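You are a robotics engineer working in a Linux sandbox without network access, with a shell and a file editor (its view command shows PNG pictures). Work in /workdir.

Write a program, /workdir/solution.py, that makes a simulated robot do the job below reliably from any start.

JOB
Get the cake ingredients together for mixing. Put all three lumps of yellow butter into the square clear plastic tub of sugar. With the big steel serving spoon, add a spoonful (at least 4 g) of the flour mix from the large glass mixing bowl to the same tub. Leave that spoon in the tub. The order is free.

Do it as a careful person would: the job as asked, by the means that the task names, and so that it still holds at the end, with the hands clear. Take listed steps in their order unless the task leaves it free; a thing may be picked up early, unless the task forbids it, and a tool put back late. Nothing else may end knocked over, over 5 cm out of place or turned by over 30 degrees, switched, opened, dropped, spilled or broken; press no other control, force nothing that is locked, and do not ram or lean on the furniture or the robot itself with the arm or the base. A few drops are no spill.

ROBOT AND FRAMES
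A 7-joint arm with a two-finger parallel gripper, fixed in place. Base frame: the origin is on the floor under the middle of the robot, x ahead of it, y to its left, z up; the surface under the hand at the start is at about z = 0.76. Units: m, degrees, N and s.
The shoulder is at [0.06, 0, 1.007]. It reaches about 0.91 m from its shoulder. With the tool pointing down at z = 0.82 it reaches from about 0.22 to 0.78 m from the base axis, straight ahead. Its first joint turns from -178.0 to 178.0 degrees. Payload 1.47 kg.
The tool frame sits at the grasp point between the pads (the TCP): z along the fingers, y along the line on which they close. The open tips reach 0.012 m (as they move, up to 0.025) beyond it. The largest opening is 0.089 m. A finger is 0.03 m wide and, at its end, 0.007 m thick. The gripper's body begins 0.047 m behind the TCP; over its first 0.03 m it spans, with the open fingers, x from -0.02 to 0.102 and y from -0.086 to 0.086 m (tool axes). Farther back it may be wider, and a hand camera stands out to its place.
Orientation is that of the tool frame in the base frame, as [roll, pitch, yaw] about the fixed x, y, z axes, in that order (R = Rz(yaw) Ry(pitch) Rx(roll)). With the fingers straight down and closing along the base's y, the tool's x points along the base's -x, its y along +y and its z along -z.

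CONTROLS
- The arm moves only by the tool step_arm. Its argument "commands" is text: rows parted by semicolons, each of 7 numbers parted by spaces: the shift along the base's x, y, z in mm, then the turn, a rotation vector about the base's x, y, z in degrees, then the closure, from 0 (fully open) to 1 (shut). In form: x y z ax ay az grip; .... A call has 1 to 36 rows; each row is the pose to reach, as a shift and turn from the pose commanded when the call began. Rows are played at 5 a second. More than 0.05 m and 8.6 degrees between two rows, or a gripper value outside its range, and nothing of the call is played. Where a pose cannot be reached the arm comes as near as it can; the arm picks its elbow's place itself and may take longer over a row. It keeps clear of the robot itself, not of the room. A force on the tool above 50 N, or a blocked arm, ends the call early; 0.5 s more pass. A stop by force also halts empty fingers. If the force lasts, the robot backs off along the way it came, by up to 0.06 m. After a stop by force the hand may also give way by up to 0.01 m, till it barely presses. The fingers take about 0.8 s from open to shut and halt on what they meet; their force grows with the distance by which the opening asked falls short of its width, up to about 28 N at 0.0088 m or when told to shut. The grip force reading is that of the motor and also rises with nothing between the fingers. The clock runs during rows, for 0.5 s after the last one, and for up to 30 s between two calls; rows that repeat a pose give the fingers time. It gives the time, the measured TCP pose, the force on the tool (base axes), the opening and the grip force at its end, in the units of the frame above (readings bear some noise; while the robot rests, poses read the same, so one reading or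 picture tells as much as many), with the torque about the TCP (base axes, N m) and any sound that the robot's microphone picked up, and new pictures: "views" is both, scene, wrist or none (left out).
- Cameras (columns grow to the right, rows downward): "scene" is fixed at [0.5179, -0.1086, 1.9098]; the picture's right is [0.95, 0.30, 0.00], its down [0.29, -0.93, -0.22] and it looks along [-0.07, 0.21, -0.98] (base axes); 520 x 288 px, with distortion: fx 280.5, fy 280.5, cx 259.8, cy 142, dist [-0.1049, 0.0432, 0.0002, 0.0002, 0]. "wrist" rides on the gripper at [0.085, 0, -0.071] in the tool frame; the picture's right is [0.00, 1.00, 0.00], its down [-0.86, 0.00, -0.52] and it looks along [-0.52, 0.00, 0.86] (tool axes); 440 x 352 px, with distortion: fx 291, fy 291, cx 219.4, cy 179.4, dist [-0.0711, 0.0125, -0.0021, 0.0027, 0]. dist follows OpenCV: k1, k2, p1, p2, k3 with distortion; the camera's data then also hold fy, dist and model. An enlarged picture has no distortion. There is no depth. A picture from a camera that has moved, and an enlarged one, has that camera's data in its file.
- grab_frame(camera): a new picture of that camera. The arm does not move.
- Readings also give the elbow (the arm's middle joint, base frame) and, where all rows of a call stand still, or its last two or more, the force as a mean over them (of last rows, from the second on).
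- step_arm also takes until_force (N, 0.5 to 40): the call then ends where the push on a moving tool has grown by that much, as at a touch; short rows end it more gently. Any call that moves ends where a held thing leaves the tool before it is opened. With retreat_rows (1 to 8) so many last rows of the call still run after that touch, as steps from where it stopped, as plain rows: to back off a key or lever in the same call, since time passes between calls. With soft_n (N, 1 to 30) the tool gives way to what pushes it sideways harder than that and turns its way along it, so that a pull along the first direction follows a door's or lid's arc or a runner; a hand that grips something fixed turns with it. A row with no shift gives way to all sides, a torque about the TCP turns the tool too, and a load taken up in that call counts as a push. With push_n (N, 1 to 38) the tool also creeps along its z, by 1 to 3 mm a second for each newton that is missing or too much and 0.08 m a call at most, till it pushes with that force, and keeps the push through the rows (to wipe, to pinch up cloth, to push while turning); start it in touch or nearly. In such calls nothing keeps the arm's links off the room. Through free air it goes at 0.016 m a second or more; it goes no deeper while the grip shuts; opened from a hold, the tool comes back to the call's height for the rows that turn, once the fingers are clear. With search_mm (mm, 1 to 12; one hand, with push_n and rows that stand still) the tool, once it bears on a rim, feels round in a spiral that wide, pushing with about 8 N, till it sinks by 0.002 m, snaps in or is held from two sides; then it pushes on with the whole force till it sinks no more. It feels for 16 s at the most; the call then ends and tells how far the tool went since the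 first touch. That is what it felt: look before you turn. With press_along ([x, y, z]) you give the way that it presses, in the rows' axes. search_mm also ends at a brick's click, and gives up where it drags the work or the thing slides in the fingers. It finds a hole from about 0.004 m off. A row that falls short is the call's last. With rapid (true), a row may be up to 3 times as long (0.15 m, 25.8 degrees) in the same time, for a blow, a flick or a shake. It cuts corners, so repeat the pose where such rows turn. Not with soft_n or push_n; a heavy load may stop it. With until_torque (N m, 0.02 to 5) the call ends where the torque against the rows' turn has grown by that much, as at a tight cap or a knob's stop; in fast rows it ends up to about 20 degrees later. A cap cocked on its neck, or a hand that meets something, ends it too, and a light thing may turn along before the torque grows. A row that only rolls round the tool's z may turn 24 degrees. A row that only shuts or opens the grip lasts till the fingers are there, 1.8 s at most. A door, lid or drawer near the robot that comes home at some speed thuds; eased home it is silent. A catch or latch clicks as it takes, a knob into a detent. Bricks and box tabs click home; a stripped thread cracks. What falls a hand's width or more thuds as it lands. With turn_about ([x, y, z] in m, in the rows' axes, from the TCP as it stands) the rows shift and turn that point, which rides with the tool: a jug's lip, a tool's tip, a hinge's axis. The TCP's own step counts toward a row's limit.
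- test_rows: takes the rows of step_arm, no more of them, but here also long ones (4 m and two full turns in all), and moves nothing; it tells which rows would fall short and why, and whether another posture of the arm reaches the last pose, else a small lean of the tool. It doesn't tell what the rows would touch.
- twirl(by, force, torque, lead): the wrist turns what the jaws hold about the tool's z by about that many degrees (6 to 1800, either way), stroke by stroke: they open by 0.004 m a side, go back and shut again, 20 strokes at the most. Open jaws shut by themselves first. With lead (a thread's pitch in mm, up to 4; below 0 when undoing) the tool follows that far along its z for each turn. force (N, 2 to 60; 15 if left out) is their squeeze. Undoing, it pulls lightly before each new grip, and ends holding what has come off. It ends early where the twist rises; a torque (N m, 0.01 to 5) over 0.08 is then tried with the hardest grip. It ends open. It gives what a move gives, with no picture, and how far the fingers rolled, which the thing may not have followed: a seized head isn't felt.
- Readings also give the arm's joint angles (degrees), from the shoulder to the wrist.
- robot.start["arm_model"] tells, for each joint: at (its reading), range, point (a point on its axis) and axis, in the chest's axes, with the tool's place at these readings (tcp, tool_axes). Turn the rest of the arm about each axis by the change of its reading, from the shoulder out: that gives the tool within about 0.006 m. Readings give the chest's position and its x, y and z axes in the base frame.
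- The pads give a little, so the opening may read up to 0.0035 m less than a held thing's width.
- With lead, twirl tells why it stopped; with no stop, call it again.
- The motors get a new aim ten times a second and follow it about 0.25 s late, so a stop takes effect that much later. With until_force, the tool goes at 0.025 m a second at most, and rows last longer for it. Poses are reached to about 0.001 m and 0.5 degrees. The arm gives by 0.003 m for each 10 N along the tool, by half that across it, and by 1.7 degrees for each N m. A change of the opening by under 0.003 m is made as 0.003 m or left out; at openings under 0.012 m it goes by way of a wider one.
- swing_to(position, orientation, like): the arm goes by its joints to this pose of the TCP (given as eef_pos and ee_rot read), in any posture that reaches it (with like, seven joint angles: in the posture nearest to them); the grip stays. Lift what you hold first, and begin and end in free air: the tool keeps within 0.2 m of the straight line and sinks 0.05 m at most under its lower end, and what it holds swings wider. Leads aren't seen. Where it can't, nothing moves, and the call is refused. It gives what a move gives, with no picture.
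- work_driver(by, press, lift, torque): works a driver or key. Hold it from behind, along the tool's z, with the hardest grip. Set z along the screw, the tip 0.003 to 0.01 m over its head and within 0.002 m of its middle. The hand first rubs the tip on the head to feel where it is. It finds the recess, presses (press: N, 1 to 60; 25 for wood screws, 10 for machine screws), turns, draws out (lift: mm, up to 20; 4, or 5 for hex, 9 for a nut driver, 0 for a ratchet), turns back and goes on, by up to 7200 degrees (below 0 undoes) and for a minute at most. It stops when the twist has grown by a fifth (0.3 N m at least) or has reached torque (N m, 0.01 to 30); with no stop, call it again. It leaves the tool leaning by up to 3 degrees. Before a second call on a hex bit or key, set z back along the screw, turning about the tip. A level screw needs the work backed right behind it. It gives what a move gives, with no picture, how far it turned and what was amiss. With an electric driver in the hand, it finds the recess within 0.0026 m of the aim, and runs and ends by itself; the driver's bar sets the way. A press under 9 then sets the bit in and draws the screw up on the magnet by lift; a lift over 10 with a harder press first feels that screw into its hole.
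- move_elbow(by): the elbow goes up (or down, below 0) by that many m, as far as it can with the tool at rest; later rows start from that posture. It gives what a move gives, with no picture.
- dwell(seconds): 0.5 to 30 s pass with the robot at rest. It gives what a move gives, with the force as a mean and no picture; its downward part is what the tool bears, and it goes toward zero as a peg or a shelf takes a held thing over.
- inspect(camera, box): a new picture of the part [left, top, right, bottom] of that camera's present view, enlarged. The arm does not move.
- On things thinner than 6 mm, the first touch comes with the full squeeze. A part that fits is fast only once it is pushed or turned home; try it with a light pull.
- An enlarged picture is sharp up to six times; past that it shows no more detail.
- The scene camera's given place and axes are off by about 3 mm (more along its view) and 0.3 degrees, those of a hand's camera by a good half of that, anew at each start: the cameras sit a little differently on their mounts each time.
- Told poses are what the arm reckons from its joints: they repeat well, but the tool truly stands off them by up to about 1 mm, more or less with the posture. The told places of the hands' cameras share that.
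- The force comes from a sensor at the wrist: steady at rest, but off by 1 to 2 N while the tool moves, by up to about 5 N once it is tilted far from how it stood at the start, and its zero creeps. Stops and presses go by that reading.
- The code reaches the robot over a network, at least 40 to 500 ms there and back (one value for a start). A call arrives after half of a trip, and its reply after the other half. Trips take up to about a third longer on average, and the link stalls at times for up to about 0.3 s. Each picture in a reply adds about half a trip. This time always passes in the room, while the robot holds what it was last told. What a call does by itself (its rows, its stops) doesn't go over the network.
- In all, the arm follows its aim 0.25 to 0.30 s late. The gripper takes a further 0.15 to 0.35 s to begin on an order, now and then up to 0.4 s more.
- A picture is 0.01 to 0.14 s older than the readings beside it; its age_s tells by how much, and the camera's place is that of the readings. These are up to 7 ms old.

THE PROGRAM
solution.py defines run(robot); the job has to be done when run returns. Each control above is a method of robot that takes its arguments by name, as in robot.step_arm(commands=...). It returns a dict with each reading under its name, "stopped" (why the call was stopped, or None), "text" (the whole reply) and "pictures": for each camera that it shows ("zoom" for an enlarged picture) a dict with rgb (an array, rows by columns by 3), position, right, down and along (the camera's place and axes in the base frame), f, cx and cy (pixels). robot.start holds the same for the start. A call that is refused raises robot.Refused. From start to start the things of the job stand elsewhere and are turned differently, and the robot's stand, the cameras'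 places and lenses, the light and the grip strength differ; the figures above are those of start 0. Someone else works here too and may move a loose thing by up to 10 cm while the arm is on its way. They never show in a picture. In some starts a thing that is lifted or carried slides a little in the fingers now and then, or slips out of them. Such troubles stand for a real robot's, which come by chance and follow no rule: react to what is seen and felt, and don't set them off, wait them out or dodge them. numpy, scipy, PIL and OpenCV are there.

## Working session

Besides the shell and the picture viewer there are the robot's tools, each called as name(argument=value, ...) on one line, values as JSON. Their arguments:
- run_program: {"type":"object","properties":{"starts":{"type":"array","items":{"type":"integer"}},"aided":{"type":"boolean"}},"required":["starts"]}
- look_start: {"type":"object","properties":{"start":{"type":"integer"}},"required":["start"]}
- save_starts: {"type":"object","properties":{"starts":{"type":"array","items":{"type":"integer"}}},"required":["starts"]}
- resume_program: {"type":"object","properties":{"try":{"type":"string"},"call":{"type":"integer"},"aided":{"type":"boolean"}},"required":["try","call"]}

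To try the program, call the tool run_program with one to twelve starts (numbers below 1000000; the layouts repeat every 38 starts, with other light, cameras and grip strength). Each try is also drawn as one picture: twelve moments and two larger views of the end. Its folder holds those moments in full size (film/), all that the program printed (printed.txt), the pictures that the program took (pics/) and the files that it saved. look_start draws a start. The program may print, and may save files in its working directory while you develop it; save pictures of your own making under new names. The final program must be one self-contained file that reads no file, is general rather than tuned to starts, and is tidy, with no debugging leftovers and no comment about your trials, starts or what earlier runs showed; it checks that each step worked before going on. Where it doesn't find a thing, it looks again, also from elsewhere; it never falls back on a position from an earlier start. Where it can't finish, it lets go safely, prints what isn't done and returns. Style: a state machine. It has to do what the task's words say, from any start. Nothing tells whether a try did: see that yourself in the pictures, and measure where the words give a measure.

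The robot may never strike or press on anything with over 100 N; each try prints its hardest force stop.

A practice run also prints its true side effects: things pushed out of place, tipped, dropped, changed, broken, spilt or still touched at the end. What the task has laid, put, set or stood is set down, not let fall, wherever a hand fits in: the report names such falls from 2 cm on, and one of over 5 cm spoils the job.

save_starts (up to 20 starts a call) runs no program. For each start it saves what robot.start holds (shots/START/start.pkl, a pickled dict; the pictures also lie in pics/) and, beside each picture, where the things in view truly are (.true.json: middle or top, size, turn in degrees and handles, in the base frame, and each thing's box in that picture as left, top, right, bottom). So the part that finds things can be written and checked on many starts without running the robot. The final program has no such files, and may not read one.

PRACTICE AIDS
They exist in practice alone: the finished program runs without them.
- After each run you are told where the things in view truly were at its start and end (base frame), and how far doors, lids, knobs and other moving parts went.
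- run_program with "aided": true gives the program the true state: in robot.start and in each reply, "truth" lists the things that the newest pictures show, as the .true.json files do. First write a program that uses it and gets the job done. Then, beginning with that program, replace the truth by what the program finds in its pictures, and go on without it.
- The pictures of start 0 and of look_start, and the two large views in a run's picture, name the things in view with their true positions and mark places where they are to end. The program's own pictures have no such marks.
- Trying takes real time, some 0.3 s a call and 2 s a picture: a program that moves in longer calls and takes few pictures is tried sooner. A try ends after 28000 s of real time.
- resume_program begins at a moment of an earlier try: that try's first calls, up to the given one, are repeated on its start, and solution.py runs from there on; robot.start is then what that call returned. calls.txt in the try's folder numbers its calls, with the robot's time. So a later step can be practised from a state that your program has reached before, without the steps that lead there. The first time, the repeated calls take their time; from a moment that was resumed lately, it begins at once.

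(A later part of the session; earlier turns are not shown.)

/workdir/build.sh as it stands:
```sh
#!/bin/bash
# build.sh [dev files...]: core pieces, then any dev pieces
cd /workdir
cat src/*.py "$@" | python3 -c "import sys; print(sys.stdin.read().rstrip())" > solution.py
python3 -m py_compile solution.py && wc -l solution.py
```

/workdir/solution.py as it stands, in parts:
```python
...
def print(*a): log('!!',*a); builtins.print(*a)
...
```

```bash
cd /workdir && cat src/e_plan.py
```

```text
# ---------------------------------------------------------------- planning


def cheapest(options, feasible, what):
    """The first feasible option in the order of cost; options are (cost, option) pairs."""
    for _, option in sorted(options, key=lambda pair: pair[0]):
        if feasible(option):
            return option
    raise Trouble(f"no way was found to {what}")


def plan_overlook(model, target, distance):
    """A pose high above the table from which the wrist camera sees the target."""
    azimuth = model.azimuth(target)
    poses = [Pose.viewing(target, distance, azimuth, lean) for lean in (20, 5, 35, 50, 65)]
    return cheapest(enumerate(model.raised(pose, TRAVEL) for pose in poses), model.reaches, "look there")


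@dataclass
class Grip:
    """The pose in which the jaws close on a lump of this width, and the pose from which they come to it."""

    pose: Pose
    entry: Pose
    width: float


def ways_to_grip(lump, azimuth, tub):
    """Rows of heading, lean, and how far short of the lump's middle the TCP stays along the heading.

    A lump at the edge of the reach, or close to the tub's wall, is taken by the fingertips with a strong lean.
    """
    headings = lump.yaw + np.arange(0, 360, 15)
    to_tub = headings[np.abs(wrap(headings - bearing(tub.centre - lump.centre))) < 68]
    return np.vstack([
        grid(headings, (-30, -15, 0, 15, 25, 35, 45, 55), [0]),
        grid(azimuth + np.arange(-20, 21, 10), [58], (0, 0.005, 0.01, 0.015)),
        grid(to_tub, (45, 58), (0.006, 0.012)),
        grid(to_tub + 180, (-45, -30, -18), (-0.006, -0.012)),
    ])


def plan_lump_grip(model, lump, views, relief, tub, bowl, blocked):
    """The grip across a narrow side of the lump that keeps the hand and the arm farthest from everything else.

    A lump is widest at its foot, so the fingers go down almost to the table. Grips like the blocked poses come last.
    """
    masks = [(view, clutter(view, lump)) for view in views]
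    others = KDTree(relief[tub.outside_wall(relief) > 0.025])
    azimuth = model.azimuth(lump.centre)

    def room_round(points):
        return min(tub.clearance(points).min(), 1.0 if bowl is None else bowl_clearance(bowl, points).min())

    def crowding(points, radius):
        return ramp(others.query(points, distance_upper_bound=radius)[0].min(), radius, 0) ** 2

    def unseen(points):
        covered = np.array([view.sample(mask, points, 1.0) for view, mask in masks])
        covered = covered * np.interp(points[:, 2] - TABLE, (0.06, 0.14, 0.23, 0.26), (1, 0.5, 0.2, 0))
        return 2 * covered.min(0).max() + 30 * covered.min(0).mean() + 5 * covered.mean()

    def feasible(grip):
        return (model.reaches(grip.pose, grip.entry.shifted(0.025 * UP))
                and room_round(model.forearm(grip.pose)) > ARM_RADIUS)

    options = []
    for heading, lean, short in ways_to_grip(lump, azimuth, tub):
        turn, skew = abs(wrap(heading - azimuth)), abs(wrap(heading - lump.yaw, 90))
        width = 2 * lump.extent(toward(heading + 90))
        if turn > 150 or width > 0.068:
            continue
        points = np.vstack([hand_points(width + JAW_ROOM), finger_points(width)])
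        pose = Pose(lump.centre - short * toward(heading), heading, lean)
        pose = pose.shifted((TABLE + 0.005 - pose.to_base(points)[:, 2].min()) * UP)
        awkward = (60 * max(width - 0.042, 0) + skew / 25 + (lump.slant(toward(heading + 90)) / 10) ** 2
                   + abs(lean - 10) / 50 + (turn / 130) ** 2 + abs(short) / 0.004 + 4 * sum(map(pose.is_like, blocked)))
        for rise, length in ((90, 0.055), (70, 0.14), (110, 0.14)):
            way = toward(heading, rise)
            path = np.outer(np.arange(0, 0.15, 0.02), way)[:, None]
            hand, wrist = ((pose.to_base(part) + path).reshape(-1, 3) for part in (points, wrist_points()))
            room = min(room_round(hand), room_round(wrist) - ARM_RADIUS)
            if room < 0.003:
                continue
            risk = (10 * ramp(room, 0.016, 0) + 30 * crowding(hand, 0.014) + 60 * crowding(wrist, ARM_RADIUS + 0.01)
                    + unseen(np.vstack([hand, wrist - 0.7 * ARM_RADIUS * UP])))
            options.append((awkward + risk + abs(rise - 90) / 15, Grip(pose, pose.shifted(length * way), width)))
    return cheapest(options, feasible, "grip the lump")


def lowest_clear(tub, points, margin):
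    """How far points above the tub can go straight down before they come within the margin of its wall."""
    drops = np.arange(0, 0.25, 0.002)
    clear = tub.clearance(points - drops[:, None, None] * UP).min(-1) >= margin
    return drops[np.argmin(clear) - 1] if not clear.all() else drops[-1]


def plan_release(model, tub, headings, held, gap, butter, spoon_heading):
    """The pose with one of these headings that brings the held lump (points in tool axes) lowest over a free part
    of the tub's floor, away from the corner that the spoon's tip will need."""
    hand = hand_points(gap + RELEASE_ROOM)
    options = []
    for heading, lean, distance in grid(headings, range(-20, 21, 10), np.arange(-0.03, 0.031, 0.01)):
        turn = abs(wrap(heading - model.azimuth(tub.centre)))
        if turn > 140:
            continue
        high = Pose.holding(held.mean(0), tub.spot(heading, distance, HOVER), heading, lean)
        lump = high.to_base(held)
        drop = min(lowest_clear(tub, high.to_base(hand), 0.004), lowest_clear(tub, lump, 0.004))
        fall = lump[:, 2].min() - drop - SUGAR
        crowd = np.sum(np.linalg.norm((butter - lump.mean(0))[:, :2], axis=1) < 0.028)
        in_the_way = 0 if spoon_heading is None else max(-distance * toward(heading) @ toward(spoon_heading), 0)
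        cost = 100 * fall + 0.02 * crowd - 30 * abs(distance) + 80 * in_the_way + (turn / 200) ** 2
        if fall < 0.08:
            options.append((cost, high.shifted(-drop * UP)))
    return cheapest(options, lambda pose: model.reaches(pose, pose.shifted(0.1 * UP)), "lower the lump into the tub")


def within_reach(model, hold, station, place, heading, tilt):
    """The pose that brings a station of the spoon to a place, tilted no more beyond this than the reach demands."""
    poses = (hold.pose(station, place, heading, tilt + more) for more in range(0, 31, 3))
    return cheapest(enumerate(poses), model.reaches, "reach there with the spoon")


def plan_spoon_grip(model, spoon):
    """The hold and its pose. A tool that leans less than the spoon has the head in its camera's view."""
    def feasible(option):
        hold, pose = option
        return model.reaches(pose, pose.backed(0.06), hold.pose(Spoon.HEAD, dug_out(spoon), spoon.heading, SCOOPED))

    holds = [SpoonHold(pitch) for pitch in range(6, -9, -2)]
    poses = [hold.pose(hold.STATION, spoon.point(hold.STATION), spoon.heading, spoon.tilt) for hold in holds]
    return cheapest(enumerate(zip(holds, poses)), feasible, "grip the spoon")


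def dug_out(spoon):
    """Where the head of a spoon that is stuck in the flour comes out of it."""
    return at_height(spoon.point(Spoon.HEAD) - 0.025 * toward(spoon.heading), BOWL_RIM)


def plan_dig(model, hold, pose):
    """Poses that draw the buried head up and out of the flour until the spoon is nearly level."""
    spoon = hold.spoon(pose)
    places, tilts = np.linspace(spoon.point(Spoon.HEAD), dug_out(spoon), 4), np.linspace(spoon.tilt, SCOOPED, 4)
    return [within_reach(model, hold, Spoon.HEAD, place, spoon.heading, tilt)
            for place, tilt in zip(places[1:], tilts[1:])]


def plan_plunge(model, hold, bowl, heading):
    """Poses that take the held spoon's tip from above the bowl steeply into the flour, and push it on
    under the flour until the handle is down on the rim. The first pose has a spoon within the bowl however far it
    has swivelled down in the fingers."""
    steps = ((-0.07, 0.125, SETTLE), (0.02, 0.085, 52), (-0.012, 0.016, 52), (-0.056, 0.014, 34))
    middle = at_height(bowl, TABLE)
    return [within_reach(model, hold, Spoon.TIP, middle + distance * toward(heading) + height * UP, heading, tilt)
            for distance, height, tilt in steps]


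def over_bowl(model, bowl):
    return at_height(bowl - 0.045 * toward(model.azimuth(bowl)), CARRY)


def plan_turn(model, hold, pose, bowl, heading, tilt=SETTLE):
    """Poses that raise the spoon's head over the bowl and turn the spoon about it to this heading."""
    azimuth = model.azimuth(bowl)
    first, last = (azimuth + wrap(one - azimuth) for one in (pose.heading, heading))
    return [within_reach(model, hold, Spoon.HEAD, over_bowl(model, bowl), one, tilt)
            for one in np.linspace(first, last, int(abs(last - first) / 20) + 2)]


def plan_carry(model, hold, start, tub, heading):
    """Poses that take the spoon's head from a place straight to above the tub, as level as they can."""
    places = np.linspace(start, tub.spot(heading, -0.022, CARRY), 4)
    return [within_reach(model, hold, Spoon.HEAD, place, heading, LEVEL) for place in places]


def plan_pour(model, hold, tub, heading):
    """From flat to steep within the tub: the head sinks below the rim as it tilts."""
    steps = ((-0.042, 0.0, 12), (-0.04, -0.02, 24), (-0.038, -0.04, 40), (-0.035, -0.05, 60))
    return [within_reach(model, hold, Spoon.TIP, tub.spot(heading, distance, TUB_RIM + height), heading, tilt)
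            for distance, height, tilt in steps]


def plan_heading(model, hold, bowl, tub, butter):
    """The corner of the tub over which the handle is to point, so that the spoon gets there as level as it can
    and its tip finds room; None if the flour can't be brought there."""
    start, options = over_bowl(model, tub.centre if bowl is None else bowl), []
    for heading in tub.corners():
        turns = [wrap(heading - model.azimuth(place)) for place in (start, tub.centre)]
        if max(np.abs(turns)) > 150:
            continue
        try:
            tilt = hold.steepest(plan_carry(model, hold, start, tub, heading))
            plan_pour(model, hold, tub, heading)
        except Trouble:
            continue
        crowd = np.sum(np.linalg.norm((butter - tub.spot(heading, -0.04, 0))[:, :2], axis=1) < 0.022)
        options.append((tilt / 10 + (tilt / 12) ** 2 + crowd / 25 + abs(abs(turns[0]) - 70) / 90, heading))
    return min(options)[1] if options else None


def plan_spoon_rest(model, tub, hold, heading):
    """The pose, as near as the hand allows to how the spoon will lie, that brings its tip down to the sugar."""
    hand, outline = hand_points(SPOON_GAP), hold.outline()
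    options = []
    for distance, tilt in grid(np.arange(-0.052, -0.029, 0.004), range(40, 63, 2)):
        high = hold.pose(Spoon.TIP, tub.spot(heading, distance, TUB_RIM), heading, tilt)
        drop = min(lowest_clear(tub, high.to_base(hand), 0.004), lowest_clear(tub, high.to_base(outline), 0.0),
                   TUB_RIM - SUGAR + 0.005)
        low = high.shifted(-drop * UP)
        options.append((hold.spoon(low).centre[2] - drop, low))
    return cheapest(options, model.reaches, "stand the spoon in the tub")


def plan_spoon_lean(tub, hold, pose):
    """From a pose with the spoon's tip down, the one that leans it as far toward the rim as the hand allows."""
    hand, outline, spoon = hand_points(SPOON_GAP), hold.outline(), hold.spoon(pose)
    for tilt in np.arange(spoon.tilt, 30, -1.0):
        lower = hold.pose(Spoon.TIP, spoon.point(Spoon.TIP), spoon.heading, tilt)
        upper = lower.to_base(outline[outline[:, 0] > -0.03])
        if tub.clearance(lower.to_base(hand)).min() < 0.003 or tub.clearance(upper).min() < 0.003:
            break
        pose = lower
    return pose
```

```bash
cd /workdir && cat src/f_job.py
```

```text
# ---------------------------------------------------------------- the job


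class Job:
    """The state machine. Each state is a method that does one step, checks it and returns the next state."""

    MOST_TROUBLES = 16
    MOST_MISSES = 6  # at one place of a lump
    MOST_REFILLS = 3

    def __init__(self, robot):
        self.robot = robot
        self.arm = Arm(robot)
        self.model = self.arm.model
        self.scene = View(robot.start["pictures"]["scene"])
        self.work = self.model.azimuth(self.scene.at_level(self.scene.size / 2, TABLE))
        self.tub = self.bowl = self.spoon = self.lump = self.target = self.grip = None
        self.held = None  # points on the lump in the fingers, in tool axes
        self.hold = None  # how the spoon sits in the fingers
        self.butter = np.zeros((0, 3))
        self.missed = []  # places where a lump could not be taken, once for each time
        self.blocked = []  # poses round a lump that the hand did not get to
        self.troubles = self.refills = self.lumps_in = self.lumps_lost = 0
        self.slipped = False  # a lump has left the fingers, and it may have fallen into the tub
        self.fallen_in = 0  # lumps that seem to have done so; they count only once the table is seen to be clear
        self.spoon_left = False  # the spoon was let go of within the tub
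        self.flour_in = self.spoon_in = False

    def run(self):
        state = self.survey
        while state:
            try:
                state = state()
            except (Trouble, self.robot.Refused) as trouble:
                print(f"{state.__name__}: {trouble}")
                self.troubles += 1
                if self.troubles < self.MOST_TROUBLES:
                    state = self.recover
                else:
                    state = self.give_up if self.troubles == self.MOST_TROUBLES else None
        self.report()

    def report(self):
        undone = [f"{LUMPS - self.lumps_in} of the lumps of butter"] * (self.lumps_in < LUMPS)
        undone += ["a spoonful of flour"] * (not self.flour_in) + ["the spoon"] * (not self.spoon_in)
        if undone:
            print(f"Not done. Not known to be in the tub: {', '.join(undone)}.")
        else:
            print("Done: the butter, a spoonful of flour and the spoon are in the tub.")

    # -------- looking round

    @property
    def wants_lump(self):
        return self.held is None and self.hold is None and self.lumps_in + self.lumps_lost < LUMPS

    def misses(self, place):
        return sum(level_gap(place, other) < 0.03 for other in self.missed)

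    def park(self, side):
        """Take the hand so far round from the work, out of the scene camera's way."""
        azimuth = float(np.clip(self.work + side * (1 if self.work > -30 else -1), -130, 110))
        place = at_height(self.model.shoulder + 0.42 * toward(azimuth), TABLE + 0.34)
        self.arm.travel(Pose(place, azimuth, 10))
        self.arm.restore_posture()

    def take_stock(self, camera):
        """Note where a new picture shows the tub, the bowl and the next lump; returns the next state, if known."""
        view = self.arm.look(camera)
        if camera == "scene":
            self.scene = view
        lumps, tubs, bowls = likely_places(
            view, lambda place: camera == "scene" and self.model.hidden(self.arm.angles, view.eye, place))

        def closer(places, radius):
            views = (self.arm.enlarge(camera, view, place, radius) if camera == "scene" else view for place in places)
            return ((place, near) for place, near in zip(places, views) if near is not None)

        if self.tub:
            tubs = [self.tub.centre] + [place for place in tubs if level_gap(place, self.tub.centre) < 0.16]
        for place, near in closer(tubs[:7], 0.15):
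            if (tub := find_tub(near, place, 0.11)) and is_hollow(near, tub):
                butter = butter_in(near, tub)
                if self.slipped and len(butter) > len(self.butter) + 18:
                    self.fallen_in += 1
                self.tub, self.butter, self.slipped = tub, butter, False
                break
        for place, near in closer(bowls[:7] if self.bowl is None else [], 0.18):
            bowl, score = find_bowl(near, place, 0.06)
            if score + find_spoon(near, bowl)[1] > 0.9:
                self.bowl = bowl
                break
        lumps = [place for place in lumps if self.wants_lump and self.target is None
                 and self.misses(place) < self.MOST_MISSES
                 and (self.tub is None or self.tub.outside_wall(place) > 0.015)]
        for place, near in closer(sorted(lumps[:5], key=self.misses), 0.07):
            if any(level_gap(one.centre, place) < 0.03 for one in find_lumps(near)):
                self.target = place
                break
        return self.next_step()

    def next_step(self):
        if self.tub is None:
            return None
        if self.held is not None:
            return self.carry_lump
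        if self.wants_lump:
            return None if self.target is None else self.size_up_lump
        if self.spoon_left:
            return self.check
        return None if self.bowl is None else self.size_up_spoon

    def survey(self):
        """With the arm aside, look over the table with the scene camera."""
        self.target = None
        self.park(-80)
        return self.take_stock("scene") or self.search

    def search(self):
        """Look again with the arm on the other side, then with the wrist camera behind the tub and all round."""
        self.park(80)
        if state := self.take_stock("scene"):
            return state
        places = [self.tub.spot(bearing(self.tub.centre - self.scene.eye), 0.1, TABLE)] if self.tub else []
        for radius, turns in ((0.72, (60, 30, 0, -30, -60)), (0.42, (-50, 0, 50))):
            places += [at_height(self.model.shoulder + radius * toward(self.work + turn), TABLE) for turn in turns]
        if self.held is None:
            self.arm.ask_gap(OPENING)
        for place in places:
            self.arm.travel(plan_overlook(self.model, place, 0.45))
            if state := self.take_stock("wrist"):
                return state
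        if self.tub and self.wants_lump:
            print("search: no more butter that can be taken is to be seen on the table")
            self.lumps_in = min(self.lumps_in + self.fallen_in, LUMPS)
            self.lumps_lost = LUMPS - self.lumps_in
            return self.survey
        print(f"search: the {'bowl with the spoon' if self.tub else 'tub'} is not to be seen")
        return self.give_up

    # -------- the butter

    def size_up_lump(self):
        """Look at the lump and at what stands round it, after a miss from another side, and choose the grip."""
        azimuth = self.model.azimuth(self.target)
        aside = (0.0, 0.08, -0.08)[self.misses(self.target) % 3] * toward(azimuth + 90)
        above = plan_overlook(self.model, self.target + aside, 0.37)
        roomy = azimuth + (190 if level_gap(self.target, self.model.shoulder) > 0.4 else 10)
        self.arm.travel(above.shifted(0.035 * toward(roomy)))
        self.arm.restore_posture()
        views = [self.arm.look_past_fingers()]
        for pose in (above.shifted(0.035 * toward(roomy - 90)), above):
            self.arm.move(pose)
            views.append(self.arm.look_past_fingers())
        self.tub = find_tub(views[-1], self.tub.centre, 0.02) or self.tub
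        near = [one for one in find_lumps(views[-1])
                if level_gap(one.centre, self.target) < 0.13 and self.tub.outside_wall(one.centre) > 0.01]
        if not near:
            raise Trouble("no lump lies where one was expected")
        self.lump = min(near, key=lambda one: level_gap(one.centre, self.target)).lump()
        self.target = self.lump.centre
        self.grip = plan_lump_grip(self.model, self.lump, [self.scene, views[-1]], find_relief(views, self.lump),
                                   self.tub, self.bowl, self.blocked)
        return self.grip_lump

    def lump_is_gone(self):
        """Look for the lump from close by, unless it has been found at this same place again and again."""
        return self.misses(self.lump.centre) < 2 and shows_lump_gone(self.arm.look("wrist"), self.lump)

    def grip_lump(self):
        """Lower the open jaws round the lump, seeing that it is still there, and close them gently."""
        grip = self.grip
        self.arm.ask_gap(grip.width + JAW_ROOM)
        self.blocked.append(grip.pose)
        way = [*self.model.ascent(grip.entry, TRAVEL)[::-1], grip.entry]
        self.arm.travel(way[0])
        for leg in (way[1:], [grip.pose]):
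            free = self.arm.feel(*leg, force=3.0) and not self.arm.leant
            if not free or self.lump_is_gone():
                self.arm.move(*(pose for pose in way[::-1] if pose.p[2] > self.arm.pose.p[2]), speed=0.08)
                raise Trouble("the lump is no longer where it was seen" if free else "something was in the hand's way")
        self.blocked.pop()
        self.arm.close_gently(grip.width + 0.007)
        self.held = grip.pose.to_tool(self.lump.surface())
        self.arm.move(grip.pose.shifted(0.008 * UP), speed=0.03)
        self.keep_lump()
        self.arm.move(grip.entry, speed=0.08)
        return self.carry_lump

    def keep_lump(self):
        """Make sure that the lump is still in the fingers, and take up any slack."""
        if self.arm.squeeze < EMPTY:
            raise Trouble("the lump has left the fingers")
        if self.arm.squeeze < SLACK:
            self.arm.set_gap(self.arm.asked - Arm.LEAST_STEP)

    def release_pose(self, headings):
        spoon_heading = plan_heading(self.model, SpoonHold(8.0), self.bowl, self.tub, self.butter)
        return plan_release(self.model, self.tub, headings, self.held, self.arm.gap, self.butter, spoon_heading)

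    def carry_lump(self):
        """Bring the lump over the tub and find the tub from close by."""
        self.keep_lump()
        self.arm.travel(self.model.raised(self.release_pose(self.tub.corners()), HOVER))
        self.keep_lump()
        self.tub = find_tub(self.arm.look("wrist"), self.tub.centre, 0.12)
        return self.release_lump if self.tub else self.survey

    def release_lump(self):
        """Lower the lump into the tub as far as the hand fits, let go, and see that it lies there."""
        release = self.release_pose([self.tub.corner_near(self.arm.pose.heading)])
        above = replace(release, p=at_height(release.p, TUB_RIM + 0.05))
        self.arm.travel(above, TUB_RIM + 0.06)
        self.arm.feel(release, force=2.5)
        if self.arm.pose.to_base(self.held)[:, 2].min() > TUB_RIM - 0.012:
            raise Trouble("the lump met something before it was in the tub")
        self.arm.set_gap(self.arm.gap + RELEASE_ROOM)
        self.held = None
        self.arm.move(above, self.model.raised(above, HOVER), speed=0.08)
        if not len(butter_in(self.arm.look("wrist"), self.tub)):
            raise Trouble("no butter shows in the tub")
        self.lumps_in += 1
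        return self.survey

    # -------- the flour and the spoon

    def size_up_spoon(self):
        """Look down on the bowl and find the spoon in it."""
        self.arm.ask_gap(OPENING)
        for distance, inward in ((0.3, -0.02), (0.36, 0.04)):
            place = self.bowl - inward * toward(self.model.azimuth(self.bowl))
            self.arm.travel(plan_overlook(self.model, place, distance))
            self.arm.restore_posture()
            view = self.arm.look("wrist")
            bowl, rim_score = find_bowl(view, self.bowl, 0.12)
            self.spoon, score = find_spoon(view, bowl)
            if rim_score > 0.25 and score > 0.42:
                self.bowl = bowl
                return self.grip_spoon
        self.bowl = None
        raise Trouble("the spoon is not to be seen in the bowl")

    def grip_spoon(self):
        """Take the handle by its edges, near the spoon's middle."""
        hold, pose = plan_spoon_grip(self.model, self.spoon)
        self.arm.ask_gap(SPOON_GAP)
        self.arm.travel(pose.backed(0.05))
        if not self.arm.feel(pose, force=3.0):
            raise Trouble("the fingers met something on their way round the handle")
        self.arm.set_gap(0.0)
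        self.keep_spoon()
        self.hold = hold
        return self.scoop

    def keep_spoon(self):
        if not 0.004 < self.arm.gap < 0.018:
            raise Trouble("the handle is not in the fingers")

    def shows_flour(self, view, **strictness):
        """Whether a wrist picture shows flour on the spoon; if so, note how the spoon sits in the fingers now."""
        self.keep_spoon()
        hold = find_load(view, Pose.of(*self.arm.measured()), self.hold, **strictness)
        self.hold = hold or self.hold
        return hold is not None

    def well_filled(self, poses):
        """Whether there is flour on the spoon, and it has not been tilted too far in these poses."""
        return self.shows_flour(self.arm.look("wrist")) and self.hold.steepest(poses) < SPILLING

    def scoop(self):
        """Draw the buried head up through the flour, so that it comes out heaped."""
        dig = plan_dig(self.model, self.hold, self.arm.pose)
        self.arm.move(*dig, speed=0.025, turn_rate=12)
        return self.level_spoon if self.well_filled(dig[-1:]) else self.refill

    def level_spoon(self):
        """Over the bowl, let loose flour drop off, turn the spoon the way that it will pour, and level it."""
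        hold = self.hold
        heading = plan_heading(self.model, hold, self.bowl, self.tub, self.butter)
        if heading is None:
            return self.refill
        carry = plan_carry(self.model, hold, over_bowl(self.model, self.bowl), self.tub, heading)
        if hold.steepest(carry) > STEEP and self.refills < self.MOST_REFILLS - 1:
            return self.refill
        settle = np.clip(hold.steepest(carry) + 10, SETTLE, SPILLING - 6)
        turn = plan_turn(self.model, hold, self.arm.pose, self.bowl, heading, settle)
        self.arm.move(*turn, carry[0], speed=0.08, turn_rate=30)
        if not self.well_filled(turn):
            return self.refill
        return self.level_spoon if self.hold.pitch > hold.pitch + 4 else self.carry_spoon

    def carry_spoon(self):
        """Carry the spoon straight to the tub, and look at both from there."""
        spoon = self.hold.spoon(self.arm.pose)
        self.arm.move(*plan_carry(self.model, self.hold, spoon.point(Spoon.HEAD), self.tub, spoon.heading), speed=0.1)
        view = self.arm.look("wrist")
        if not self.shows_flour(view, least=0.38):
            raise Trouble("the flour is no longer on the spoon")
        outline = self.hold.outline()
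        screens = (finger_points(self.arm.gap), outline[outline[:, 0] > 0])
        tub = find_tub(view, self.tub.centre, 0.12, [self.arm.pose.to_base(points) for points in screens])
        if tub is None:
            raise Trouble("the tub is not under the spoon")
        self.tub = tub
        return self.pour

    def pour(self):
        """Tip the flour off within the tub, and once more if it clings."""
        spoon = self.hold.spoon(self.arm.pose)
        heading = self.tub.corner_near(spoon.heading)
        above = plan_carry(self.model, self.hold, spoon.point(Spoon.HEAD), self.tub, heading)[-1]
        tipping = plan_pour(self.model, self.hold, self.tub, heading)
        for poses, turn_rate in (([above, *tipping], 18), (tipping[-2:], 40)):
            self.arm.move(*poses, speed=0.04, turn_rate=turn_rate)
            self.arm.rest(1.0)
            self.keep_spoon()
            self.flour_in = find_load(self.arm.look("wrist"), self.arm.pose, self.hold) is None
            if self.flour_in:
                break
        return self.leave_spoon

    @property
    def head_in_tub(self):
        return self.tub.outside_wall(self.hold.spoon(self.arm.pose).point(Spoon.HEAD)) < 0

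    def let_go_of_spoon(self):
        self.arm.set_gap(SPOON_GAP)
        self.spoon_left = self.head_in_tub
        self.spoon, self.hold = self.hold.spoon(self.arm.pose), None
        self.arm.move(self.arm.pose.backed(0.03).shifted(0.02 * UP), speed=0.06)
        self.arm.rise(0.09)

    def put_spoon_back(self, heading):
        """Push the spoon deep into the flour, with its handle this way, and lean it on the bowl's rim."""
        *above, deep, leaning = plan_plunge(self.model, self.hold, self.bowl, heading)
        turn = plan_turn(self.model, self.hold, self.arm.pose, self.bowl, heading)
        self.arm.move(*turn, *above, speed=0.08, turn_rate=30)
        if not self.arm.feel(deep, force=4.0):
            self.arm.rise(0.01)
            self.arm.feel(replace(leaning, p=at_height(leaning.p, self.arm.pose.p[2] - 0.01)), force=4.0)
        self.arm.feel(leaning, force=4.0)
        self.let_go_of_spoon()

    def refill(self):
        """Stand the spoon in a fresh part of the flour, to take it anew."""
        self.refills += 1
        if self.refills > self.MOST_REFILLS:
            print("refill: no spoonful of flour could be brought to the tub")
            return self.give_up
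        azimuth = self.model.azimuth(self.bowl)
        away = -np.sign(wrap(bearing(self.tub.centre - self.bowl) - azimuth))
        self.put_spoon_back(azimuth + away * (80 if self.refills % 2 else 10))
        return self.size_up_spoon

    def leave_spoon(self):
        """Stand the spoon's tip on what is in the tub, lean the handle toward the rim and let go."""
        rest = plan_spoon_rest(self.model, self.tub, self.hold, self.arm.pose.heading)
        self.arm.move(rest.shifted(0.065 * UP), speed=0.04, turn_rate=18)
        self.arm.feel(rest, force=1.5)
        self.arm.feel(plan_spoon_lean(self.tub, self.hold, self.arm.pose), force=1.5)
        self.let_go_of_spoon()
        return self.check

    def check(self):
        """With the hand clear, see that the spoon has stayed in the tub."""
        self.arm.ask_gap(OPENING)
        for distance, sideways in ((0.32, 0.0), (0.36, 0.06), (0.36, -0.06)):
            place = self.tub.spot(self.model.azimuth(self.tub.centre) + 90, sideways, TUB_RIM)
            self.arm.travel(plan_overlook(self.model, place, distance))
            self.spoon_in = shows_handle(self.arm.look("wrist"), self.tub, self.spoon.heading)
            if self.spoon_in:
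                break
        return None

    # -------- when a step has failed

    def recover(self):
        """Go on from what the fingers hold now."""
        self.arm.rest(1.0)
        if self.hold is not None and self.arm.gap > 0.004:
            if self.flour_in:
                return self.leave_spoon
            if self.hold.spoon(self.arm.pose).point(Spoon.TIP)[2] < TUB_RIM + 0.01:
                self.arm.rise(0.07)
            self.arm.move(*plan_turn(self.model, self.hold, self.arm.pose, self.bowl, self.arm.pose.heading), speed=0.1)
            self.take_stock("scene")
            return self.level_spoon
        if self.hold is not None and self.head_in_tub:
            self.let_go_of_spoon()
            return self.check
        if self.held is not None and self.arm.squeeze > EMPTY:
            return self.carry_lump if self.tub else self.survey
        if self.target is not None:
            self.missed.append(self.target)
        self.slipped = self.held is not None
        self.held = self.hold = None
        self.arm.set_gap(max(self.arm.gap + RELEASE_ROOM, SPOON_GAP))
        if self.arm.pose.p[2] < HOVER:
            self.arm.rise(0.07)
        return self.survey

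    def give_up(self):
        """Put back whatever is held, and take the hand clear."""
        if self.held is not None:
            self.arm.travel(self.grip.entry)
            self.arm.feel(self.grip.pose, force=2.5)
        elif self.hold is not None:
            self.put_spoon_back(self.model.azimuth(self.bowl))
        self.arm.set_gap(max(self.arm.gap + RELEASE_ROOM, SPOON_GAP))
        self.held = self.hold = None
        self.arm.rise(0.07)
        self.park(-80)
        return None


def run(robot):
    Job(robot).run()
```

View /workdir/tmp/m.png

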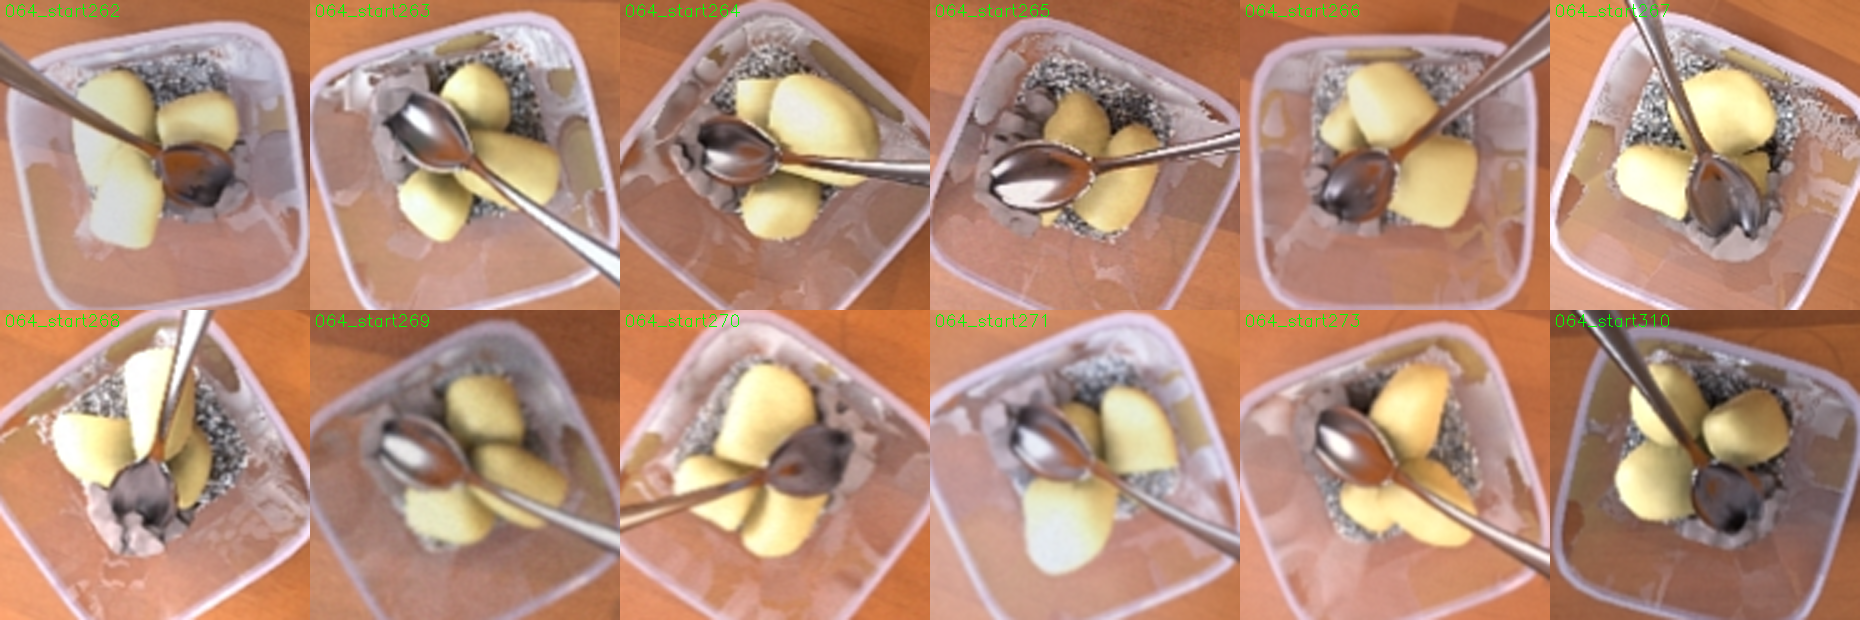

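```bash
cd /workdir && cat runs/064_start264/printed.txt | head -60; echo; head -70 runs/064_start264/log.txt | cut -c1-220; ls runs/064_start264
```

```text
grip_lump: the lump is no longer where it was seen
grip_lump: the lump is no longer where it was seen
Done: the butter, a spoonful of flour and the spoon are in the tub.

STATE survey cpu 1.3
  1 step_arm t7.6 p[0.304, -0.3418, 1.1001] rot[180.0, -9.9, -54.5] F[-0.3, 0.4, -0.1] gap 0.0887 sq 0.0 ask 0.0888 q[-19, -23, -29, 117, -12, 74, 10] 
  2 swing_to t9.2 p[0.3039, -0.3418, 1.0997] rot[-179.9, -10.0, -54.5] F[-0.1, 0.5, -0.3] gap 0.0887 sq 0.1 q[-53, -19, -2, 118, 0, 72, 0] 
  3 grab_frame scene
  4 inspect scene
  5 inspect scene
  6 inspect scene
   -> (Tub(centre=array([0.452, 0.114, 0.902]), yaw=np.float64(-24.129886500460017)), array([ 0.66 , -0.065,  0.866]), array([0.32 , 0.5  , 0.784]), 0)
STATE size_up_lump cpu 4.8
  7 step_arm t21.0 p[0.3167, 0.4801, 1.0518] rot[179.8, -20.0, 62.6] F[-0.3, 0.1, -0.5] gap 0.0887 sq 0.1 ask 0.0888 q[5, -4, 55, 112, 5, 50, -4] 
  8 swing_to t23.1 p[0.3163, 0.4799, 1.0509] rot[179.8, -20.0, 62.5] F[-0.3, -0.1, -0.6] gap 0.0887 sq 0.1 q[56, -2, 6, 112, 0, 50, -1] 
  9 step_arm t24.0 p[0.3161, 0.4799, 1.0511] rot[179.8, -20.0, 62.5] F[-0.3, -0.1, -0.7] gap 0.0887 sq 0.1 ask 0.0888 q[56, -2, 6, 112, 0, 50, -1] 
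  10 grab_frame wrist
  11 step_arm t26.6 p[0.3161, 0.4799, 1.0511] rot[179.8, -20.0, 62.5] F[-0.2, -0.2, -0.7] gap 0.0 sq 18.9 ask 0.0000 q[56, -2, 6, 112, 0, 50, -1] 
  12 grab_frame wrist
  13 step_arm t28.6 p[0.2935, 0.5243, 1.0519] rot[179.8, -19.9, 62.5] F[-0.1, 0.3, -0.4] gap 0.0 sq 19.4 ask 0.0000 q[58, 3, 9, 106, -3, 51, 5] 
  14 step_arm t29.6 p[0.2937, 0.524, 1.0521] rot[179.8, -20.0, 62.5] F[-0.3, 0.4, -0.6] gap 0.0 sq 19.4 ask 0.0000 q[58, 3, 9, 106, -3, 51, 5] 
  15 grab_frame wrist
  16 step_arm t31.8 p[0.2936, 0.5241, 1.0521] rot[-179.8, -19.8, 62.4] F[-0.2, 0.3, -0.2] gap 0.0887 sq 0.0 ask 0.0888 q[58, 4, 9, 106, -2, 51, 5] 
  17 grab_frame wrist
  18 step_arm t33.7 p[0.3276, 0.5131, 1.0522] rot[-179.8, -19.8, 62.4] F[-0.6, 0.1, -0.5] gap 0.0887 sq 0.0 ask 0.0888 q[55, 4, 8, 104, 0, 52, 0] 
  19 step_arm t34.7 p[0.3273, 0.5131, 1.0519] rot[-179.8, -19.8, 62.4] F[-0.5, 0.1, -0.5] gap 0.0887 sq 0.0 ask 0.0888 q[55, 4, 8, 104, 0, 52, 0] 
  20 grab_frame wrist
  21 step_arm t37.2 p[0.3274, 0.5131, 1.052] rot[-179.8, -19.8, 62.4] F[-0.5, 0.2, -0.5] gap 0.0 sq 20.8 ask 0.0000 q[55, 4, 8, 104, 0, 52, 0] 
  22 grab_frame wrist
relief 2054 cpu 5.4
   -> (Lump(centre=array([0.311, 0.502, 0.79 ]), yaw=np.float64(59.68976454561152), half=(np.float64(0.027999276111343698), np.float64(0.018289130153583744), np.float64(0.030239218200251196))), Grip(pose=Pose(p=array([0.
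STATE grip_lump cpu 19.3
  23 step_arm t54.8 p[0.3117, 0.5022, 1.0505] rot[-179.6, 30.0, -0.1] F[-0.4, 0.8, -0.5] gap 0.0793 sq 0.0 ask 0.0791 q[52, 34, 0, 58, 24, 106, 56] 
  24 step_arm t63.8 p[0.3111, 0.5019, 0.848] rot[-179.7, 30.0, -0.1] F[0.0, 0.9, -0.2] gap 0.0793 sq 0.1 ask 0.0791 q[53, 38, 1, 84, 24, 78, 45] 
  25 grab_frame wrist
  26 step_arm t68.1 p[0.3115, 0.5019, 1.0503] rot[-179.6, 30.0, -0.1] F[0.0, 1.0, -0.8] gap 0.0793 sq 0.2 ask 0.0791 q[51, 34, 3, 58, 23, 105, 56] 
!! grip_lump: the lump is no longer where it was seen
STATE recover cpu 19.5
  27 dwell t69.8 p[0.3115, 0.5019, 1.0502] rot[-179.6, 30.0, -0.1] F[-0.07, 1.03, -0.83] M[-0.12, 0.06, 0.07] gap 0.0793 sq 0.2 q[51, 34, 3, 58, 23, 105, 56] 
  28 step_arm t71.0 p[0.3115, 0.5019, 1.0502] rot[-179.6, 30.0, -0.1] F[-0.2, 1.0, -0.8] gap 0.0887 sq 0.0 ask 0.0888 q[51, 34, 3, 58, 23, 105, 56] 
   -> 
STATE survey cpu 19.5
  29 step_arm t77.6 p[0.3044, -0.3412, 1.1003] rot[-179.8, -10.0, -54.2] F[0.0, 0.5, -0.5] gap 0.0887 sq 0.0 ask 0.0888 q[-4, -27, -40, 117, -20, 75, 16] 
  30 swing_to t79.6 p[0.3044, -0.3418, 1.0996] rot[179.9, -10.0, -54.3] F[0.0, 0.4, -0.2] gap 0.0887 sq 0.1 q[-52, -19, -2, 118, -1, 72, 0] 
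  31 grab_frame scene
  32 inspect scene
  33 inspect scene
   -> (Tub(centre=array([0.452, 0.114, 0.902]), yaw=np.float64(-24.021765140682547)), array([ 0.66 , -0.065,  0.866]), array([0.315, 0.35 , 0.784]), 0)
STATE size_up_lump cpu 22.0
  34 step_arm t89.2 p[0.3082, 0.3313, 1.0519] rot[-179.8, -20.0, 53.6] F[-0.5, -0.1, -0.7] gap 0.0887 sq 0.0 ask 0.0888 q[7, -36, 37, 135, 30, 58, -24] 
  35 swing_to t91.1 p[0.3092, 0.331, 1.0517] rot[-179.9, -20.0, 53.7] F[-0.2, -0.1, -0.3] gap 0.0887 sq 0.2 q[52, -28, 1, 136, 1, 52, -2] 
  36 step_arm t92.0 p[0.309, 0.3309, 1.0518] rot[-179.9, -20.0, 53.8] F[-0.3, 0.0, -0.2] gap 0.0887 sq 0.0 ask 0.0888 q[52, -28, 1, 136, 1, 52, -2] 
  37 grab_frame wrist
  38 step_arm t94.1 p[0.309, 0.3309, 1.0517] rot[-179.9, -20.0, 53.7] F[-0.3, -0.2, -0.3] gap 0.0 sq 16.9 ask 0.0000 q[52, -28, 1, 136, 1, 52, -2] 
  39 grab_frame wrist
  40 step_arm t96.2 p[0.2918, 0.3774, 1.051] rot[180.0, -19.9, 54.3] F[-0.8, -0.1, -0.7] gap 0.0 sq 16.8 ask 0.0000 q[53, -22, 6, 132, 1, 51, 3] 
  41 step_arm t97.1 p[0.2919, 0.3772, 1.051] rot[-179.9, -19.9, 54.3] F[-0.7, 0.0, -0.6] gap 0.0 sq 17.3 ask 0.0000 q[53, -22, 6, 132, 1, 51, 3] 
  42 grab_frame wrist
  43 step_arm t99.4 p[0.2919, 0.3772, 1.0509] rot[-179.9, -19.9, 54.3] F[-0.7, -0.1, -0.7] gap 0.0887 sq 0.0 ask 0.0888 q[53, -22, 6, 132, 1, 51, 3] 
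  44 grab_frame wrist
  45 step_arm t101.3 p[0.323, 0.3612, 1.0508] rot[-179.9, -19.9, 54.2] F[-0.6, 0.2, -0.1] gap 0.0887 sq 0.0 ask 0.0888 q[51, -21, 2, 131, 2, 50, -2] 
  46 step_arm t102.2 p[0.3228, 0.3613, 1.0508] rot[-179.9, -19.9, 54.3] F[-0.6, 0.2, -0.1] gap 0.0887 sq 0.0 ask 0.0888 q[51, -21, 2, 131, 2, 50, -2] 
  47 grab_frame wrist
  48 step_arm t104.5 p[0.3228, 0.3613, 1.0508] rot[-179.9, -19.9, 54.3] F[-0.6, 0.2, -0.1] gap 0.0 sq 18.2 ask 0.0000 q[51, -21, 2, 131, 2, 50, -2] 
  49 grab_frame wrist
relief 9284 cpu 5.3
   -> (Lump(centre=array([0.306, 0.346, 0.783]), yaw=np.float64(-18.494863345833124), half=(np.float64(0.02125624338469395), np.float64(0.02082433592784988), np.float64(0.02295674285546947))), Grip(pose=Pose(p=array([0.3
STATE grip_lump cpu 37.2
  50 step_arm t122.8 p[0.3055, 0.346, 1.0494] rot[-179.9, 29.8, -18.2] F[-0.3, 0.5, -0.5] gap 0.066 sq 0.0 ask 0.0656 q[39, 0, 2, 106, 25, 91, 55] 
  51 step_arm t131.8 p[0.3056, 0.3459, 0.8485] rot[-179.9, 29.8, -18.1] F[0.2, 0.9, -0.5] gap 0.066 sq 0.1 ask 0.0656 q[39, 12, 4, 124, 28, 63, 43] 
  52 grab_frame wrist
  53 step_arm t135.3 p[0.3057, 0.3457, 0.794] rot[-179.8, 29.8, -18.2] F[-0.1, 1.1, -0.8] gap 0.066 sq 0.1 ask 0.0656 q[41, 18, 2, 125, 31, 56, 39] 
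  54 grab_frame wrist
  55 step_arm t137.1 p[0.3058, 0.3457, 0.7941] rot[-179.8, 29.8, -18.2] F[-0.1, 1.1, -0.9] gap 0.0488 sq 0.1 ask 0.0486 q[41, 18, 2, 125, 31, 56, 39] 
calls.txt
film
film.png
log.txt
pics
printed.txt
solution.py
views.pkl
```

```bash
cd /workdir && ./build.sh && python - <<'E'
import ast,re,collections
src=open('solution.py').read()
t=ast.parse(src)
names=collections.Counter(re.findall(r'[A-Za-z_]\w*',src))
defs=set()
for n in ast.walk(t):
    if isinstance(n,(ast.FunctionDef,ast.ClassDef)): defs.add(n.name)
    if isinstance(n,ast.Name) and isinstance(n.ctx,ast.Store): defs.add(n.id)
    if isinstance(n,ast.Attribute) and isinstance(n.ctx,ast.Store): defs.add(n.attr)
    if isinstance(n,ast.alias): defs.add((n.asname or n.name))
print([d for d in defs if names[d]<2])
# per function unused locals / args
for f in ast.walk(t):
    if isinstance(f,ast.FunctionDef):
        st={n.id for n in ast.walk(f) if isinstance(n,ast.Name) and isinstance(n.ctx,ast.Store)}|{a.arg for a in f.args.args+f.args.kwonlyargs}
        ld={n.id for n in ast.walk(f) if isinstance(n,ast.Name) and isinstance(n.ctx,ast.Load)}
        u=st-ld-{'_','self','cls'}
        if u: print(f.name,u)
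print(re.findall(r'(?i)open\(|truth|\bstart \d|trial|debug|pickle|imwrite',src))
E
python -m pyflakes solution.py 2>&1 | head
```

```text
1690 solution.py
[]
[]
python3.13: No module named pyflakes
```

```bash
cd /workdir && grep -E '^\s+-> \((Lump|Tub)|^!!' runs/064_start264/log.txt | cut -c1-200 | sed -E 's/np.float64//g'; cp solution.py tmp/final_065.py; tail -5 solution.py
```

```text
   -> (Tub(centre=array([0.452, 0.114, 0.902]), yaw=(-24.129886500460017)), array([ 0.66 , -0.065,  0.866]), array([0.32 , 0.5  , 0.784]), 0)
   -> (Lump(centre=array([0.311, 0.502, 0.79 ]), yaw=(59.68976454561152), half=((0.027999276111343698), (0.018289130153583744), (0.030239218200251196))), Grip(p
!! grip_lump: the lump is no longer where it was seen
   -> (Tub(centre=array([0.452, 0.114, 0.902]), yaw=(-24.021765140682547)), array([ 0.66 , -0.065,  0.866]), array([0.315, 0.35 , 0.784]), 0)
   -> (Lump(centre=array([0.306, 0.346, 0.783]), yaw=(-18.494863345833124), half=((0.02125624338469395), (0.02082433592784988), (0.02295674285546947))), Grip(po
   -> (Tub(centre=array([0.452, 0.114, 0.902]), yaw=(-24.143006713780935)), array([ 0.66 , -0.065,  0.866]), array([0.525, 0.33 , 0.784]), 61)
   -> (Lump(centre=array([0.518, 0.328, 0.782]), yaw=(-28.512778670026975), half=((0.01999888586369639), (0.02021586708984741), (0.021833136457035204))), Grip(p
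   -> (Tub(centre=array([0.452, 0.114, 0.902]), yaw=(-24.127505307683805)), array([ 0.66 , -0.065,  0.866]), array([0.32 , 0.5  , 0.784]), 126)
   -> (Lump(centre=array([0.31 , 0.502, 0.791]), yaw=(-27.096433176121817), half=((0.020983499211448157), (0.028305537990920455), (0.030569981030194093))), Grip
!! grip_lump: the lump is no longer where it was seen
   -> (Tub(centre=array([0.452, 0.114, 0.902]), yaw=(-24.158352718180865)), array([ 0.66 , -0.065,  0.866]), array([0.32 , 0.5  , 0.784]), 127)
   -> (Lump(centre=array([0.313, 0.501, 0.791]), yaw=(52.35297563111594), half=((0.028416795366276747), (0.014546756200260616), (0.03069013899557889))), Grip(po
   -> (Tub(centre=array([0.452, 0.114, 0.902]), yaw=(-24.143275015376275)), array([ 0.66 , -0.065,  0.866]), None, 165)
   -> (Tub(centre=array([0.445, 0.111, 0.902]), yaw=(-24.28494399932123)), SpoonHold(pitch=(10.0)))
!! Done: the butter, a spoonful of flour and the spoon are in the tub.
        return None


def run(robot):
    Job(robot).run()
```

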